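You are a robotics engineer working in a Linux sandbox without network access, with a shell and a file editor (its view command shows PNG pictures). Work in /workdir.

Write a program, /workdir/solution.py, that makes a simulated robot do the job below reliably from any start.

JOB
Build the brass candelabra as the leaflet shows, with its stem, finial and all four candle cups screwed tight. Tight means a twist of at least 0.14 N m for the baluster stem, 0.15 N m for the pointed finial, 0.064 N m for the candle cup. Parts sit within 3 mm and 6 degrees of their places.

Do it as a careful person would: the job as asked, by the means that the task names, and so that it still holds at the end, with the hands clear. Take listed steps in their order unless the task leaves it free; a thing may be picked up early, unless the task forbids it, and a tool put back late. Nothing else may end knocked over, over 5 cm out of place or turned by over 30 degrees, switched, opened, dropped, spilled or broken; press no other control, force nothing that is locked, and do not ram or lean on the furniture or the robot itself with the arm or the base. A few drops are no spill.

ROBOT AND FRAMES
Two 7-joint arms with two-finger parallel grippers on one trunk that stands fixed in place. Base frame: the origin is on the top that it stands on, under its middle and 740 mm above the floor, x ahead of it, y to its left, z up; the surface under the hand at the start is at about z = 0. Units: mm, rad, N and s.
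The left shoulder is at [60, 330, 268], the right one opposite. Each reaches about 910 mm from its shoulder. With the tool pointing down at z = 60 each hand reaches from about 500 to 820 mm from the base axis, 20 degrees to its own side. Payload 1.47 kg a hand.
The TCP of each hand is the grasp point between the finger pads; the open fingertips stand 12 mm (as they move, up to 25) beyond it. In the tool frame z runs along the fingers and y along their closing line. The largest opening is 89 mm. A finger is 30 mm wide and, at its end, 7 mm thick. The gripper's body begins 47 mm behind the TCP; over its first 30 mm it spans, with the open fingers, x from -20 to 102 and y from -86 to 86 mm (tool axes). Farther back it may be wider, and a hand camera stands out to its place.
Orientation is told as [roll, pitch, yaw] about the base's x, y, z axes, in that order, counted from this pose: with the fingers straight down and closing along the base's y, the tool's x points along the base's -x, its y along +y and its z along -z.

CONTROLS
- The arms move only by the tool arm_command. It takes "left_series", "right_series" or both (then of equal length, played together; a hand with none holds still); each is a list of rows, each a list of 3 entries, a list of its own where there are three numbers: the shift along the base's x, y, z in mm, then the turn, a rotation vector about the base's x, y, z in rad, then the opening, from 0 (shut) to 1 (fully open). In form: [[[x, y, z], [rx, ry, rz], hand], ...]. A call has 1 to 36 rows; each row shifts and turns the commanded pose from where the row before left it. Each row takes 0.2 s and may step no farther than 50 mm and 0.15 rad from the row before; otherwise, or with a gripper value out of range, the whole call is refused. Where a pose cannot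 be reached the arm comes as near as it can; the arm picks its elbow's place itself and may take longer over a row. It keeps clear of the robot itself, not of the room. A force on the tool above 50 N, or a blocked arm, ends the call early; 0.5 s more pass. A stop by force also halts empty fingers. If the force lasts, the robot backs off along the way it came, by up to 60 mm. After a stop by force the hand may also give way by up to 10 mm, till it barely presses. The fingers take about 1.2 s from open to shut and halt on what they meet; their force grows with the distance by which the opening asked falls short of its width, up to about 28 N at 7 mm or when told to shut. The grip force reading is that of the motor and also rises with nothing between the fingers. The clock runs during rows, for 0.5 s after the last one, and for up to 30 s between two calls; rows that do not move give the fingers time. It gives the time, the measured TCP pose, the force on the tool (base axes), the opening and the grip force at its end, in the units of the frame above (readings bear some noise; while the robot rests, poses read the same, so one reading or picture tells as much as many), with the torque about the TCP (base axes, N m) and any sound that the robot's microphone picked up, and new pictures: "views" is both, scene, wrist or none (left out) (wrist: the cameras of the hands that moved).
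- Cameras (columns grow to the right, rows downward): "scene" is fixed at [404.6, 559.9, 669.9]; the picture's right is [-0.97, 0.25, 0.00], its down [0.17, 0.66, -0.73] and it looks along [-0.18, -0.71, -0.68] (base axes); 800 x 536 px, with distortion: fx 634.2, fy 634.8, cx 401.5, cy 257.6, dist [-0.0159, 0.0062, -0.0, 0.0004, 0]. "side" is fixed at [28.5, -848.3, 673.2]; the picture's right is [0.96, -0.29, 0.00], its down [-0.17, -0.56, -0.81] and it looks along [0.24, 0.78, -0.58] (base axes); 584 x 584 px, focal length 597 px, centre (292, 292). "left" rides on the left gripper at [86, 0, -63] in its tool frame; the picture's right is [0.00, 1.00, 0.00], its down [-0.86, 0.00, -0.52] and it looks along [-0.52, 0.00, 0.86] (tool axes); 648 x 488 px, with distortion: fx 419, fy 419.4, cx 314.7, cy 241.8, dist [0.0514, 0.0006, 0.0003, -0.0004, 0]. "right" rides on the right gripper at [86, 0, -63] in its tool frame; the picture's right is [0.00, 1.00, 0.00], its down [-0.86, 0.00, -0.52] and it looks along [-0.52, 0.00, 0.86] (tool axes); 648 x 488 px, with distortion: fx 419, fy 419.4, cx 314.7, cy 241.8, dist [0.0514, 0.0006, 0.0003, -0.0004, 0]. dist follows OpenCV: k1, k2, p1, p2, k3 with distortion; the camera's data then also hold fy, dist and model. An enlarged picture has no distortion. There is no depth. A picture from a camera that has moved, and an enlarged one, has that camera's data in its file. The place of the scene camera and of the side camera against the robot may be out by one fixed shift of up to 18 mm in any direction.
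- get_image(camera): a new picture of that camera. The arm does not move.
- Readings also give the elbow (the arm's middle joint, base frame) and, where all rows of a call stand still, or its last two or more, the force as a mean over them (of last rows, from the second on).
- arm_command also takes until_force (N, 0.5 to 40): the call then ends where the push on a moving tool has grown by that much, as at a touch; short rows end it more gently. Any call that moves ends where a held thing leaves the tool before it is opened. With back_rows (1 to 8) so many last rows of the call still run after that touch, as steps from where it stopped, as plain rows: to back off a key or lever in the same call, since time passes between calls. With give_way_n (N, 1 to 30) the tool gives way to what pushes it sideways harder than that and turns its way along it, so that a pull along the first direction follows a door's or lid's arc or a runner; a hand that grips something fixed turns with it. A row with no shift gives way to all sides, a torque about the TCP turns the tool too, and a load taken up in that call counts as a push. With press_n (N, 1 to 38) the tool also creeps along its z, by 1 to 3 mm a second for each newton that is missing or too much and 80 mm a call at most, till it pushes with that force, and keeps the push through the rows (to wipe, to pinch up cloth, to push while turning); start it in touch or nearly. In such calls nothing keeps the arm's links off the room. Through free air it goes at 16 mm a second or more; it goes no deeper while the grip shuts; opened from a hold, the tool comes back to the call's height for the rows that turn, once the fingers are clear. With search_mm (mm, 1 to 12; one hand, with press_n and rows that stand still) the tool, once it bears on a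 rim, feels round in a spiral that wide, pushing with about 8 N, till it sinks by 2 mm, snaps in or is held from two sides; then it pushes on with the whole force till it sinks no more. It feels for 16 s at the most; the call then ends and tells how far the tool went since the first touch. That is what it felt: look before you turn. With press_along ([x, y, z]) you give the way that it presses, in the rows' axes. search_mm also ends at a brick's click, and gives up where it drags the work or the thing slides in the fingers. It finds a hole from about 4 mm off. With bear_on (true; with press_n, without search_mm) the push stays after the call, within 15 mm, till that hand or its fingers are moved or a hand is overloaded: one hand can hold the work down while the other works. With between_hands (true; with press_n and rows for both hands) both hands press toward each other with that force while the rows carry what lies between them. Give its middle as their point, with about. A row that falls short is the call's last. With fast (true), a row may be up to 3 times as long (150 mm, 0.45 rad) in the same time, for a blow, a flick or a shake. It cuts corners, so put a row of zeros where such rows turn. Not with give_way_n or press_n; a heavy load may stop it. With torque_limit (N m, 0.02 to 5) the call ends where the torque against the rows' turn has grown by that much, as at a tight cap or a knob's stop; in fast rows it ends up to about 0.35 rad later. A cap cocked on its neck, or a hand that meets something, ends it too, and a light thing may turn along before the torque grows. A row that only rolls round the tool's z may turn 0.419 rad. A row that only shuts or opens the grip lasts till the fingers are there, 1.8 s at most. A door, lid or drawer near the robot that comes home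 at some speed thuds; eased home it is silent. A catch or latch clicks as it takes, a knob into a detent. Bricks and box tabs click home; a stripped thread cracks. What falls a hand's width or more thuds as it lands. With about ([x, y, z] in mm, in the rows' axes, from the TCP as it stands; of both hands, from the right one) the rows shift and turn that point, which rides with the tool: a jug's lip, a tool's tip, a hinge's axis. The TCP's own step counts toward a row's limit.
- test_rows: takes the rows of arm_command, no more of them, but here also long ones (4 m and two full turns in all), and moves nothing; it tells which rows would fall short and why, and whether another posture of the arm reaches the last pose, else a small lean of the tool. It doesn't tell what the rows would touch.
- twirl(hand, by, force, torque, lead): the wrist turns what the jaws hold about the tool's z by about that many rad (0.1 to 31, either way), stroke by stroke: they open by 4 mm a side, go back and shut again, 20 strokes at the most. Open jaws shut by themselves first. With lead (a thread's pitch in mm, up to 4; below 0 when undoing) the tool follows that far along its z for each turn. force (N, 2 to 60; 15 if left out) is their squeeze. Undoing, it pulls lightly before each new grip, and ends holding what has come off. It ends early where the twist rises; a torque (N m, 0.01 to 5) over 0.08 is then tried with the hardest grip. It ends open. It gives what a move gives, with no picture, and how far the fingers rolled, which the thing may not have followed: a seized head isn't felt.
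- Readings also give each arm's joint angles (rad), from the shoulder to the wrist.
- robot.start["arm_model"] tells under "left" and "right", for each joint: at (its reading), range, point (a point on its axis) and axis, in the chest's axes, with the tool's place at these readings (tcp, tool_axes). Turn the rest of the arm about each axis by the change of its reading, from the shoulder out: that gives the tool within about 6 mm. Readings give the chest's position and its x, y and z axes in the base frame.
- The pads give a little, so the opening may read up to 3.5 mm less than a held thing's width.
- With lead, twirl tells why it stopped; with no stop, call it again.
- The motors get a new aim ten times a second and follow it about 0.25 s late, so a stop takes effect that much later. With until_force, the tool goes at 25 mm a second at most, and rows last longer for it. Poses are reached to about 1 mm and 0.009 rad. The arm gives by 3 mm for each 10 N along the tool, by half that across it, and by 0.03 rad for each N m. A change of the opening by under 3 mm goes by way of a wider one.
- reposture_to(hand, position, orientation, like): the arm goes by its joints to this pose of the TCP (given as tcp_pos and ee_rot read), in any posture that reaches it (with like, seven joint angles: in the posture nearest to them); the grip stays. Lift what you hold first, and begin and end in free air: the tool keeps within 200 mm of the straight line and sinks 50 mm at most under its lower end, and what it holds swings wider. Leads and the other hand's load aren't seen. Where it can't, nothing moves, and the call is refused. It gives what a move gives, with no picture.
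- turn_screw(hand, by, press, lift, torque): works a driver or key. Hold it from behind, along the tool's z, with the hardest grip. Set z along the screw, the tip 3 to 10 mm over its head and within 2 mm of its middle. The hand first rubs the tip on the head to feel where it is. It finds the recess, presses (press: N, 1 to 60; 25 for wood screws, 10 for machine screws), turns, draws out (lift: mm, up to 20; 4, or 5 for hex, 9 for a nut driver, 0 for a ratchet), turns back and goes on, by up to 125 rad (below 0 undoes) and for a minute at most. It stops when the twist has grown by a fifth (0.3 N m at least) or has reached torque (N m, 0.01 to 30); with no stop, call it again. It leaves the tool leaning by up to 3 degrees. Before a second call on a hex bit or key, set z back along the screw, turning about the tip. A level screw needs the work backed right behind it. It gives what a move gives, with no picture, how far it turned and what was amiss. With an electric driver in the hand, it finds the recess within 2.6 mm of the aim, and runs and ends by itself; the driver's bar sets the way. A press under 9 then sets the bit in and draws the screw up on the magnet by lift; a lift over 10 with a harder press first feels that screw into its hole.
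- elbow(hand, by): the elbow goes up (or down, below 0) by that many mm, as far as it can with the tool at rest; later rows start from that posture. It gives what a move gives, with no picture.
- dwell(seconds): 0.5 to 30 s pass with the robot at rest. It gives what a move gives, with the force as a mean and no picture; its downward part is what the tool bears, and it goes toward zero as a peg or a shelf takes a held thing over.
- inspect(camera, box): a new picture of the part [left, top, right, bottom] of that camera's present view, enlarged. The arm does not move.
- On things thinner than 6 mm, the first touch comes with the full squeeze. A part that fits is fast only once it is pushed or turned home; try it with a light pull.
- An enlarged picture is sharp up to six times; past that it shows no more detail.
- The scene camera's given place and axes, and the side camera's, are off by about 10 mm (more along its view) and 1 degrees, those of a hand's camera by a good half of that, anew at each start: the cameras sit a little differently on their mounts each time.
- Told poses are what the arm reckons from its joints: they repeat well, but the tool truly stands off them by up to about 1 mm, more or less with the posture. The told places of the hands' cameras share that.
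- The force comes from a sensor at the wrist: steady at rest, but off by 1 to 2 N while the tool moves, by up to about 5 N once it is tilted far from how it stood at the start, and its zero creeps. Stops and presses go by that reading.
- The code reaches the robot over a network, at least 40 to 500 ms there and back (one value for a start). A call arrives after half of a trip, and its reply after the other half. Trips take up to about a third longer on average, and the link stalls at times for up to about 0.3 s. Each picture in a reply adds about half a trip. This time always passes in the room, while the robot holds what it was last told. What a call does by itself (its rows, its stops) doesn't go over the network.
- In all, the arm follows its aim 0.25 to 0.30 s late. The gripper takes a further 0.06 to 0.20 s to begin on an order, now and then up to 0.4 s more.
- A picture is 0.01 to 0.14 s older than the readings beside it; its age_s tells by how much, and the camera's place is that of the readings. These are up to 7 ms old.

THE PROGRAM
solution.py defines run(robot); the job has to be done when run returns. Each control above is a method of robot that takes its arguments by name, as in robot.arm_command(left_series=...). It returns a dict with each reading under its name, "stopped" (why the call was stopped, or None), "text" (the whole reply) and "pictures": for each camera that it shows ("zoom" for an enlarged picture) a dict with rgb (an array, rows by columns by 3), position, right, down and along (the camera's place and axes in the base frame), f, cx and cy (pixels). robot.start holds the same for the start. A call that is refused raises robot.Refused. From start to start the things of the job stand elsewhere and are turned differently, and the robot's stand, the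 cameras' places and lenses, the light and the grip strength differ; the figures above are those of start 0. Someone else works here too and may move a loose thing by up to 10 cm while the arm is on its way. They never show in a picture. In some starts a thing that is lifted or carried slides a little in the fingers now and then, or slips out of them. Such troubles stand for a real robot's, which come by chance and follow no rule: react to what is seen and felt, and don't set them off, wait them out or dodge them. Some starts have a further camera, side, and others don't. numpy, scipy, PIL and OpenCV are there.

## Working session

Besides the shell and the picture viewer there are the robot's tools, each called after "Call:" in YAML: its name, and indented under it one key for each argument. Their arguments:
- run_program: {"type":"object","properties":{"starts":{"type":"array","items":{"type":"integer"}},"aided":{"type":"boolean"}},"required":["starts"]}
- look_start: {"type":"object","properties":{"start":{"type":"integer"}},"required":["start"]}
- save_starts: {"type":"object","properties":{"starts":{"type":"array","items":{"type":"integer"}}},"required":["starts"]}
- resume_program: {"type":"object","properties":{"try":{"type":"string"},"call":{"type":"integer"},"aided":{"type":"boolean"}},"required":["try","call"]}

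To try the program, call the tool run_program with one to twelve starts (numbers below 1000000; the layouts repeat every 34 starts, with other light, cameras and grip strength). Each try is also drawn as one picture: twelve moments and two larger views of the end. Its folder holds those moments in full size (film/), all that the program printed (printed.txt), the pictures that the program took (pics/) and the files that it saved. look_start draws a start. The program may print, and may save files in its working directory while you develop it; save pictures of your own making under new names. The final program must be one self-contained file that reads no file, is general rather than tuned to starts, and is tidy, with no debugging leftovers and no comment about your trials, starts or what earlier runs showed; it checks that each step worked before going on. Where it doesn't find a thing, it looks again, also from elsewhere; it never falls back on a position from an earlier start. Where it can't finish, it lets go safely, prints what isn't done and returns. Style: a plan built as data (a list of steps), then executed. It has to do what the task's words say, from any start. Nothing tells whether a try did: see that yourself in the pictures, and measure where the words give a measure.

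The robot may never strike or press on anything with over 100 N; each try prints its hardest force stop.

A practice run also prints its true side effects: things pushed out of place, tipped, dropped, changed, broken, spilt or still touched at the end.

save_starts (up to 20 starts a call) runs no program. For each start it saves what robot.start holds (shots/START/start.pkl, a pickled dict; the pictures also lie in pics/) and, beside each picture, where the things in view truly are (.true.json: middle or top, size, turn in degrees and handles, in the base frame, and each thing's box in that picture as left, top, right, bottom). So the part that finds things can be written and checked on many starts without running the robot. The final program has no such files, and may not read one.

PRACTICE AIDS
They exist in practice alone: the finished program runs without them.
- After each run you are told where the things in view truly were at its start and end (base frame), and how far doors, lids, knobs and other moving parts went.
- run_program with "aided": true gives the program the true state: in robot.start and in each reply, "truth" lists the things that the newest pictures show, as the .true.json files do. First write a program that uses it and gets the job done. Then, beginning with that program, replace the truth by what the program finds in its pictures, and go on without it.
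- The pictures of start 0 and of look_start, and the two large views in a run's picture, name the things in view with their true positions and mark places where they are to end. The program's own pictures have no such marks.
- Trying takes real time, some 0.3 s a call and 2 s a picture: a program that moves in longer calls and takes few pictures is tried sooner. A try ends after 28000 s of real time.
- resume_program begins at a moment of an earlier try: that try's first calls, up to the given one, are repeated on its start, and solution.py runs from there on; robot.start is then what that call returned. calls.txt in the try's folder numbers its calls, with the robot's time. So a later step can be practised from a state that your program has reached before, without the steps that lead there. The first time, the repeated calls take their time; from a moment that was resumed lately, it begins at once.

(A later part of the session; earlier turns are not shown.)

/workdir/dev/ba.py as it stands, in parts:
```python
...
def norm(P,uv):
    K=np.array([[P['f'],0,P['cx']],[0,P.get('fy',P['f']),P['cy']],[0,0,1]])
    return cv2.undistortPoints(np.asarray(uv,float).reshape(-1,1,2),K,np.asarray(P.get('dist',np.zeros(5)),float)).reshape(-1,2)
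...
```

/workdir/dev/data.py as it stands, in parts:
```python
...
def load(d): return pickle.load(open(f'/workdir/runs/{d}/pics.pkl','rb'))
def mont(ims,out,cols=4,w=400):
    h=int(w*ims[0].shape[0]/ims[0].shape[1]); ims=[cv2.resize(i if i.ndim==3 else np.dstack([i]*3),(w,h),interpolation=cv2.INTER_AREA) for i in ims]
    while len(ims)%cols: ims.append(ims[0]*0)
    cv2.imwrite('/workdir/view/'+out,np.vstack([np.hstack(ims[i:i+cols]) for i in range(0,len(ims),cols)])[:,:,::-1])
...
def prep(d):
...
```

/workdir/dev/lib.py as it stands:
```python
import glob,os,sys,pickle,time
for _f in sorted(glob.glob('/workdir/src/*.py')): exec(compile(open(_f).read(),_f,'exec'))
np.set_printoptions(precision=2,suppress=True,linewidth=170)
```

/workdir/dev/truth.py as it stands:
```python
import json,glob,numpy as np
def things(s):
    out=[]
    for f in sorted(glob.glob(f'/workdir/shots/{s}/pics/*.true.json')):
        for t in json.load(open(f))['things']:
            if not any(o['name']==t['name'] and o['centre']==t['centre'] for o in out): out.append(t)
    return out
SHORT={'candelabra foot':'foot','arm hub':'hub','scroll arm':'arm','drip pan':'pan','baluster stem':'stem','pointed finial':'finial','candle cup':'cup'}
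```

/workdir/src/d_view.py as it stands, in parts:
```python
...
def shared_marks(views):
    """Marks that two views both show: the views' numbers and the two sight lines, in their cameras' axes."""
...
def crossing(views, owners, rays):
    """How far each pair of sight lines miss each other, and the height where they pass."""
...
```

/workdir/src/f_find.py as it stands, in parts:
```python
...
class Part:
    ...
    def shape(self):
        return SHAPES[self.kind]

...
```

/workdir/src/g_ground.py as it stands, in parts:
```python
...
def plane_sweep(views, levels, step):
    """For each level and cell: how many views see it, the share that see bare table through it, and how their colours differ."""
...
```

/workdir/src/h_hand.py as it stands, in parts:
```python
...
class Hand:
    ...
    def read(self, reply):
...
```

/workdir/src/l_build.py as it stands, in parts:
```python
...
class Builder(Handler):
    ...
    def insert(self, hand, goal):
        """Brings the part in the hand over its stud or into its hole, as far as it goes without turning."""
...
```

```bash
        lens={h.side:h.lens.__dict__ for h in bench.hands},views=[dict(v.__dict__,rgb=cv2.imencode('.jpg',v.rgb,[1,95])[1],lens='left' if v.lens is bench.hands[0].lens else 'right') for v in views]),open(f'stock{_D.surveys}.pkl','wb')); _D.surveys+=1
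def record(part,seen,views,tag='fit',axes=np.eye(3)):
    _D.n+=1; d=(seen.centre-part.centre)@axes; w=np.degrees(rotation_vector(seen.frame[:3,:3]@part.frame[:3,:3].T))@axes
    note(tag.upper(),_D.n,part.kind,'at',seen.frame[:3,3],'moved',d,w,'support',round(seen.support,2))
    os.makedirs('fits',exist_ok=True); ims=[]
    for v in views[:2]:
        im=v.rgb.copy(); p,a,o=visible_edges(part.shape,seen.frame,v)
        for uv in (v.project(p) if len(p) else []): cv2.circle(im,tuple((uv*8).round().astype(int).tolist()),8,(255,0,0),-1,cv2.LINE_AA,3)
        ims.append(cv2.resize(im,(648,488)))
    if ims: cv2.imwrite(f'fits/{_D.n:03d}_{tag}_{part.kind}.jpg',np.hstack(ims)[:,:,::-1])
    pickle.dump(dict(kind=part.kind,guess=part.frame,seen=seen.frame,axes=axes,views=[dict(v.__dict__,rgb=cv2.imencode('.jpg',v.rgb,[1,95])[1],screens=np.float16(v.screens),load=np.float16(v.load),lens=dict(mount=v.lens.mount,table_tint=v.lens.table_tint)) for v in views]),open(f'fits/{_D.n:03d}.pkl','wb'))
class _Count:
    def __init__(s,r): s._r=r; s.start=r.start; s.Refused=r.Refused
    def __getattr__(s,k):
        f=getattr(s._r,k)
        def g(**a):
            _D.calls+=1
            return f(**a)
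        return g
_run=run
def run(robot):
    try: _run(_Count(robot))
    except Exception: note(traceback.format_exc()); raise
EOF
cat > dev/build.py <<'EOF'
import glob,sys,re
src=''.join(open(f).read() for f in sorted(glob.glob('/workdir/src/*.py')))
if 'final' in sys.argv:
    src=''.join(l for l in src.splitlines(True) if not l.rstrip().endswith('# DEV'))
    src=re.sub(r'\n{4,}','\n\n\n',src).rstrip()+'\n'
else: src+=open('/workdir/dev/hooks.py').read()
compile(src,'s','exec'); open('/workdir/solution.py','w').write(src); print(len(src.splitlines()),'lines')
EOF
sed -i 's/^            if DEBUG is not None:$/            if DEBUG is not None:  # DEV/; s/^                DEBUG.append((rating, part))$/                DEBUG.append((rating, part))  # DEV/' src/f_find.py
cat > dev/plantest.py <<'EOF'
exec(open('/workdir/dev/data.py').read())
exec(open('/workdir/dev/hooks.py').read())
trace=lambda *a:None
note=lambda *a:print('  ',*a,flush=True)
class R: start=pickle.load(open('/workdir/shots/0/start.pkl','rb'))
class Dry(Builder):
    def pick(s,t):
        note('PICK',describe(t)) if t.cost>2.5 or t.bring.end[2,3]<100 else 0
        h=t.fetch.hand; g=s.other(h); g.held=None; g.presents=False
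        h.held,h.hold,h.pinch=t.part,inverse(t.grasp.tool),t.grasp.pinch; h.gap=np.array(h.pinch.width); h.tool=t.fetch.end; h.joints=h.chain.posture(h.tool); return True
    def enter(s,r): return True
    def check_grasp(s,h): pass
    def lower_and_release(s,h,f): h.held.frame=f; h.held=None
    def mount(s,kind,count):
        part,goal=s.the(kind),s.seat_goal(kind); h=s.take(part,goal); part.frame=s.carry(h,goal).goal; part.mounted=True; h.held=None
def _go(s,*f,**k):
    s.tool=f[-1]
    if s.held: s.held.frame=s.tool@s.hold
Hand.go=_go; Hand.can_move=lambda *a:True
_note=note; note=lambda *a: _note(*a) if a[0]!='BRING' else 0
def dry(P,g):
    b=Dry(R); b.parts=P; b.ground=g
    for step in PLAN[1:-2]:
        try: getattr(b,step[0])(*step[1:])
        except Setback as e: print('   SETBACK',step,e); break
if __name__=='__main__':
  for d in RUNS[int(sys.argv[1])::2]:
    P=pickle.load(open(f'/workdir/runs/{d}/parts.pkl','rb')); g=pickle.load(open(f'/workdir/runs/{d}/ground.pkl','rb')); print(d); t0=time.time()
    g.elbow_room=g.STEP*ndimage.distance_transform_edt(~ndimage.binary_opening(g.heights>130,iterations=2))
    dry(P,g); print('  ',round(time.time()-t0),'s',flush=True)
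EOF
export OMP_NUM_THREADS=1; (python3 dev/plantest.py 0 > /tmp/p0.txt 2>&1 & python3 dev/plantest.py 1 > /tmp/p1.txt 2>&1; wait); cat /tmp/p0.txt /tmp/p1.txt
```

```text
009_start0
   SITE [247.84 -24.51  24.03] 4.3104463 [260.   4.] 2.666088
   PICK cup [397. -56.  19.] tilt 0 pinch 0 cost 1.2 fetch l[397. -56.  43.] lean 0 c0.0 bring l[ 320. -200.   45.] lean 0 c1.2
   PICK foot [248. -25.  24.] tilt 0 pinch 0 cost 0.0 fetch l[248. -25.  60.] lean 0 c0.0 bring l[260.   4.  60.] lean 0 c0.0
   PICK arm [102.  24.  40.] tilt 21 pinch 4 cost 4.6 fetch l[108.  49.  85.] lean 5 c0.8 bring l[461. 334.  62.] lean 21 c1.8
   PICK arm [321. 181.  33.] tilt 10 pinch 0 cost 2.6 fetch r[310. 193.  45.] lean 10 c0.1 bring r[290. -27. 183.] lean 0 c1.1
   PICK pan [ 245. -247.   21.] tilt 0 pinch 1 cost 2.9 fetch l[ 245. -247.   44.] lean 0 c0.0 bring l[323. -61. 214.] lean 0 c0.0
   PICK pan [ 158. -319.   21.] tilt 0 pinch 0 cost 6.5 fetch l[ 164. -314.   38.] lean 30 c0.4 bring l[200.  62. 208.] lean 30 c2.2
   11 s
009_start4
   SITE [388.3    2.49  24.08] 2.5 [344.  28.] 1.7556008
   PICK foot [388.   2.  24.] tilt 0 pinch 0 cost 0.0 fetch l[388.   2.  60.] lean 0 c0.0 bring l[344.  28.  60.] lean 0 c0.0
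   PICK arm [490.  73.  28.] tilt 0 pinch 1 cost 25.7 fetch l[491.  71.  43.] lean 45 c11.0 bring l[358. -25. 184.] lean 45 c1.7
   PICK arm [174. 215.  12.] tilt 74 pinch 5 cost 27.6 fetch r[197. 247.  38.] lean 15 c4.2 bring r[358. -37. 362.] lean 59 c0.9
   SETBACK ('mount', 'arm', 3) the other hand cannot take the arm over
   6 s
009_start10
   SITE [234.97 280.7   23.12] 9.37036 [380. 580.] 4.1629453
   PICK arm [378. 278.  10.] tilt 112 pinch 4 cost 7.7 fetch r[383. 241.  26.] lean 0 c0.0 bring r[ 409. -477.   28.] lean 0 c6.2
   PICK arm [126. 439.  26.] tilt 0 pinch 0 cost 7.8 fetch l[121. 442.  39.] lean 30 c3.3 bring l[221. 231. 180.] lean 30 c1.3
   PICK arm [285. 477.  34.] tilt 1 pinch 1 cost 10.6 fetch l[274. 481.  55.] lean 15 c1.2 bring l[279. 269. 188.] lean 15 c1.0
   PICK arm [118. 563.  26.] tilt 0 pinch 0 cost 3.5 fetch l[113. 559.  38.] lean 30 c0.8 bring l[249. 331. 180.] lean 30 c1.3
   PICK arm [ 380. -500.   12.] tilt 112 pinch 5 cost 4.8 fetch r[ 414. -479.   30.] lean 15 c0.0 bring r[370. -42. 348.] lean 97 c1.3
   SETBACK ('mount', 'arm', 4) the other hand cannot take the arm over
   8 s
009_start25
   SITE [ 274.87 -140.13   23.99] 4.0 [ 296. -116.] 2.6603801
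   PICK foot [ 275. -140.   24.] tilt 0 pinch 0 cost 0.0 fetch l[ 275. -140.   60.] lean 0 c0.0 bring l[ 296. -116.   60.] lean 0 c0.0
   PICK pan [ 274. -286.   20.] tilt 0 pinch 0 cost 3.3 fetch l[ 274. -286.   40.] lean 0 c0.7 bring l[ 273. -204.  210.] lean 0 c0.0
   PICK pan [ 287. -365.   20.] tilt 0 pinch 0 cost 2.9 fetch r[ 286. -369.   39.] lean 15 c2.6 bring r[212. -92. 210.] lean 15 c0.4
   PICK cup [ 188. -409.   19.] tilt 0 pinch 0 cost 4.1 fetch l[ 193. -406.   41.] lean 30 c0.3 bring l[300. 234.  43.] lean 30 c2.2
   9 s
009_start1
   SITE [319.84 -48.79  24.03] 0.0 [319.84 -48.79] 0.0
   PICK arm [ 77. 125.   7.] tilt 83 pinch 4 cost 5.0 fetch r[ 68. 161.  27.] lean 0 c2.9 bring r[407.  11. 353.] lean 83 c1.1
   PICK arm [370.  -0. 335.] tilt 0 pinch 1 cost 4.2 fetch l[358. -12. 356.] lean 0 c0.1 bring l[310. -88. 190.] lean 0 c0.3
   PICK cup [  53. -104.   20.] tilt 0 pinch 0 cost 3.1 fetch l[  58. -105.   43.] lean 30 c0.3 bring l[384. 184.  43.] lean 30 c1.6
   11 s
009_start7
   SITE [144.93  67.84  23.79] 11.809436 [260.  64.] 2.0756638
   PICK foot [145.  68.  24.] tilt 0 pinch 0 cost 0.0 fetch r[145.  68.  60.] lean 0 c0.0 bring r[260.  64.  60.] lean 0 c0.0
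   PICK finial [ 145. -279.   32.] tilt 0 pinch 0 cost 4.8 fetch l[ 152. -279.   52.] lean 30 c0.3 bring l[ 324. -186.   54.] lean 30 c2.4
   SETBACK ('mount', 'arm', 2) the other hand cannot take the arm over
   6 s
009_start17
   SITE [322.19  46.5   23.94] 3.0 [356.  64.] 1.6903707
   PICK foot [322.  47.  24.] tilt 0 pinch 0 cost 0.0 fetch l[322.  47.  60.] lean 0 c0.0 bring l[356.  64.  60.] lean 0 c0.0
   PICK arm [349. -75.  15.] tilt 57 pinch 4 cost 6.8 fetch r[378. -42.  39.] lean 27 c1.1 bring r[600. 329.  59.] lean 42 c2.7
   PICK cup [ 135. -244.   19.] tilt 0 pinch 0 cost 2.5 fetch l[ 141. -244.   41.] lean 30 c0.3 bring l[ 205. -123.   43.] lean 30 c1.0
   10 s
009_start33
   SITE [188.45 -67.7   23.45] 7.6193833 [248. -68.] 3.118532
   PICK cup [334. -79.  19.] tilt 0 pinch 0 cost 1.3 fetch l[334. -79.  43.] lean 0 c0.0 bring l[520. 360.  45.] lean 0 c1.3
   PICK foot [188. -68.  23.] tilt 0 pinch 0 cost 0.0 fetch l[188. -68.  60.] lean 0 c0.0 bring l[248. -68.  60.] lean 0 c0.0
   PICK arm [468. 178.  28.] tilt 1 pinch 3 cost 10.6 fetch l[472. 172.  37.] lean 10 c1.7 bring l[201. -90. 178.] lean 11 c0.4
   PICK arm [357. 259.  10.] tilt 78 pinch 4 cost 3.3 fetch l[357. 296.  27.] lean 0 c0.7 bring l[401. -18. 355.] lean 78 c1.0
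   SETBACK ('mount', 'arm', 4) the other hand cannot take the arm over
   6 s
```

```bash
cd /workdir && cat > dev/map.py <<'EOF'
def topmap(P,g,site=None,extra=None):
    h=np.clip(g.heights/250,0,1)**.5; im=np.dstack([255*h,90+100*np.clip(g.room/100,0,1)*(h==0),255*h*0+80*(g.room==0)]).astype(np.uint8)
    if extra is not None: im=np.uint8(np.dstack([im[...,0],im[...,1],255*np.clip(1-extra/10,0,1)]))
    im=cv2.resize(im,None,fx=3,fy=3,interpolation=cv2.INTER_NEAREST)
    px=lambda p:((np.asarray(p)[...,:2]-WORK_AREA[0])/4*3).astype(int)[...,::-1]
    for p in P:
        for q in px(p.skin): cv2.circle(im,tuple(q.tolist()),1,(255,255,0),-1)
    for pl,r,_ in POSTS: cv2.circle(im,tuple(px(pl).tolist()),int(r*.75),(255,255,255),2)
    if site is not None: cv2.circle(im,tuple(px(site).tolist()),int(115*.75),(0,0,0),2)
    return np.ascontiguousarray(im[::-1,::-1])
EOF
cat > /tmp/t.py <<'EOF'
exec(open('/workdir/dev/data.py').read()); exec(open('/workdir/dev/map.py').read())
ims=[]
for d in('009_start10','009_start4'):
    P=pickle.load(open(f'/workdir/runs/{d}/parts.pkl','rb')); g=pickle.load(open(f'/workdir/runs/{d}/ground.pkl','rb')); ims.append(topmap(P,g))
    ims.append(cv2.resize(cv2.imread(f'/workdir/runs/{d}/pics/000_scene.png')[:,:,::-1],ims[0].shape[1::-1]))
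mont(ims,'a.png',2,800)
EOF
python3 /tmp/t.py
```

```text
(no output)
```

View /workdir/view/a.png

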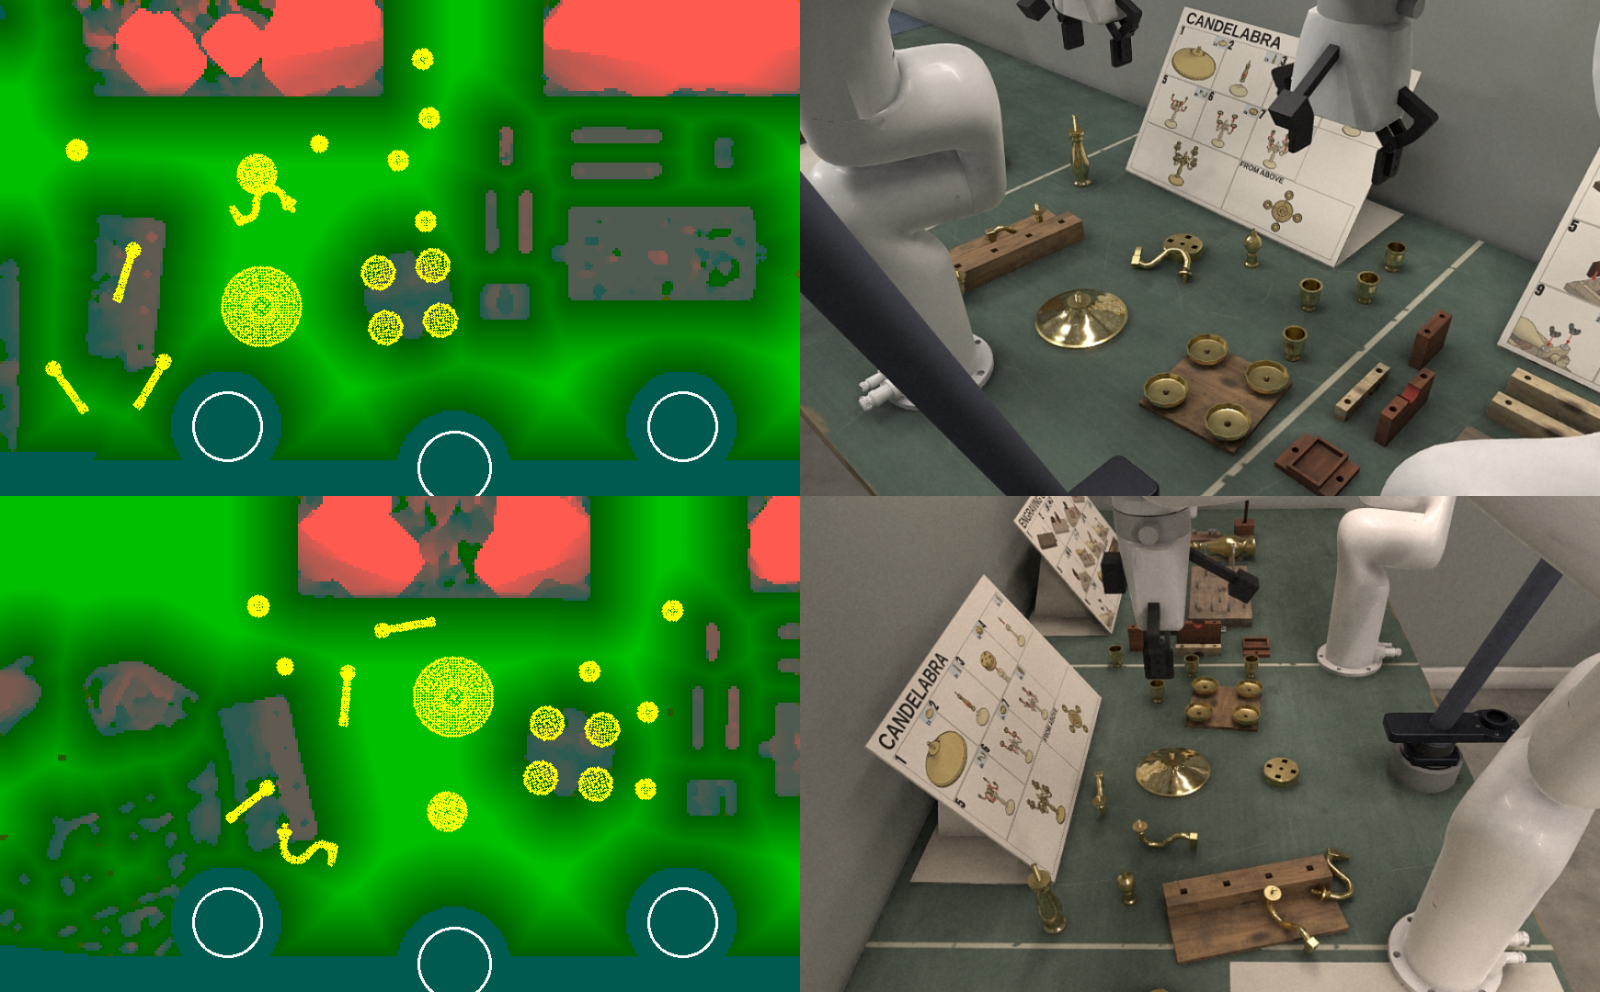

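```bash
cd /workdir && cat > /tmp/t.py <<'EOF'
exec(open('/workdir/dev/data.py').read())
ims=[]
for d in('009_start10','009_start4','009_start0','009_start33'):
    lens,V,T,G,C=prep(d); V=[v for v in V if v.tag=='survey']
    levels = np.r_[0:60:4, 60:270:8]
    count, bare, spread = plane_sweep(V, levels, 4.)
    solid = np.cumprod((bare[1:] < 0.15) & (count[1:] > 1.5), axis=0).sum(0)
    hull = ndimage.median_filter(levels[np.cumprod(bare[1:] < 0.15, axis=0).sum(0)], 3)
    spread += 0.0002 * levels[:, None, None] + (np.arange(len(levels))[:, None, None] > solid)
    ph=levels[spread.argmin(0)]; conf=spread.min(0)
    for a in (hull,ph*(conf<.45)): ims.append(cv2.applyColorMap(np.uint8(np.clip(a,0,255))[::-1,::-1],cv2.COLORMAP_TURBO)[:,:,::-1])
    W=[v for v in V if v.cam=='left']; o,r=shared_marks(W); miss,h=crossing(W,o,r)
    cam=np.array([v.camera for v in W])[o[:,0]]; line=(cam[:,:3,:3]@r[:,0,:,None])[...,0]; Pt=cam[:,:3,3]+line*((h-cam[:,2,3])/line[:,2])[:,None]
    Pt=Pt[(abs(miss)<1)&(h>5)&(h<300)&(Pt[:,0]>430)&(Pt[:,0]<750)]
    f=least_squares(lambda a:a[0]+a[1]*Pt[:,1]+a[2]*Pt[:,2]-Pt[:,0],[500,0,.4],loss='cauchy',f_scale=3); print(d,len(Pt),f.x,np.mean(abs(f.fun)<4),Pt[abs(f.fun)<4,2].max())
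ims=[cv2.resize(i,None,fx=3,fy=3,interpolation=0) for i in ims]
mont(ims,'a.png',2,700)
EOF
python3 /tmp/t.py; python3 - <<'EOF'
import sys; sys.path.insert(0,'/workdir/dev')
from truth import *
for s in range(34):
    f=[t for t in things(s) if 'foot' in t['name']]
    if f:
        c=np.array(f[0]['centre'][:2]); d=[round(np.linalg.norm(c-p)) for p in((60,330),(0,0),(60,-330))]
        if min(d)<260: print(s,c,d)
EOF
```

```text
009_start10 708 [535.68   0.     0.57] 0.8799435028248588 217.00591760976153
009_start4 479 [527.31   0.01   0.58] 0.906054279749478 197.50999552492368
009_start0 213 [453.92  -0.1    0.58] 0.9248826291079812 259.09542692789864
009_start33 390 [525.6   -0.01   0.58] 0.7871794871794872 225.3795791218181
0 [248. -24.] [401, 249, 359]
2 [159. 109.] [242, 193, 450]
5 [192.  41.] [318, 196, 394]
7 [145.  68.] [275, 160, 407]
9 [141.  32.] [309, 145, 371]
10 [234. 281.] [181, 366, 635]
26 [219.  30.] [340, 221, 394]
27 [204. -35.] [392, 207, 328]
29 [193. 107.] [260, 221, 457]
33 [188. -68.] [418, 200, 292]
```

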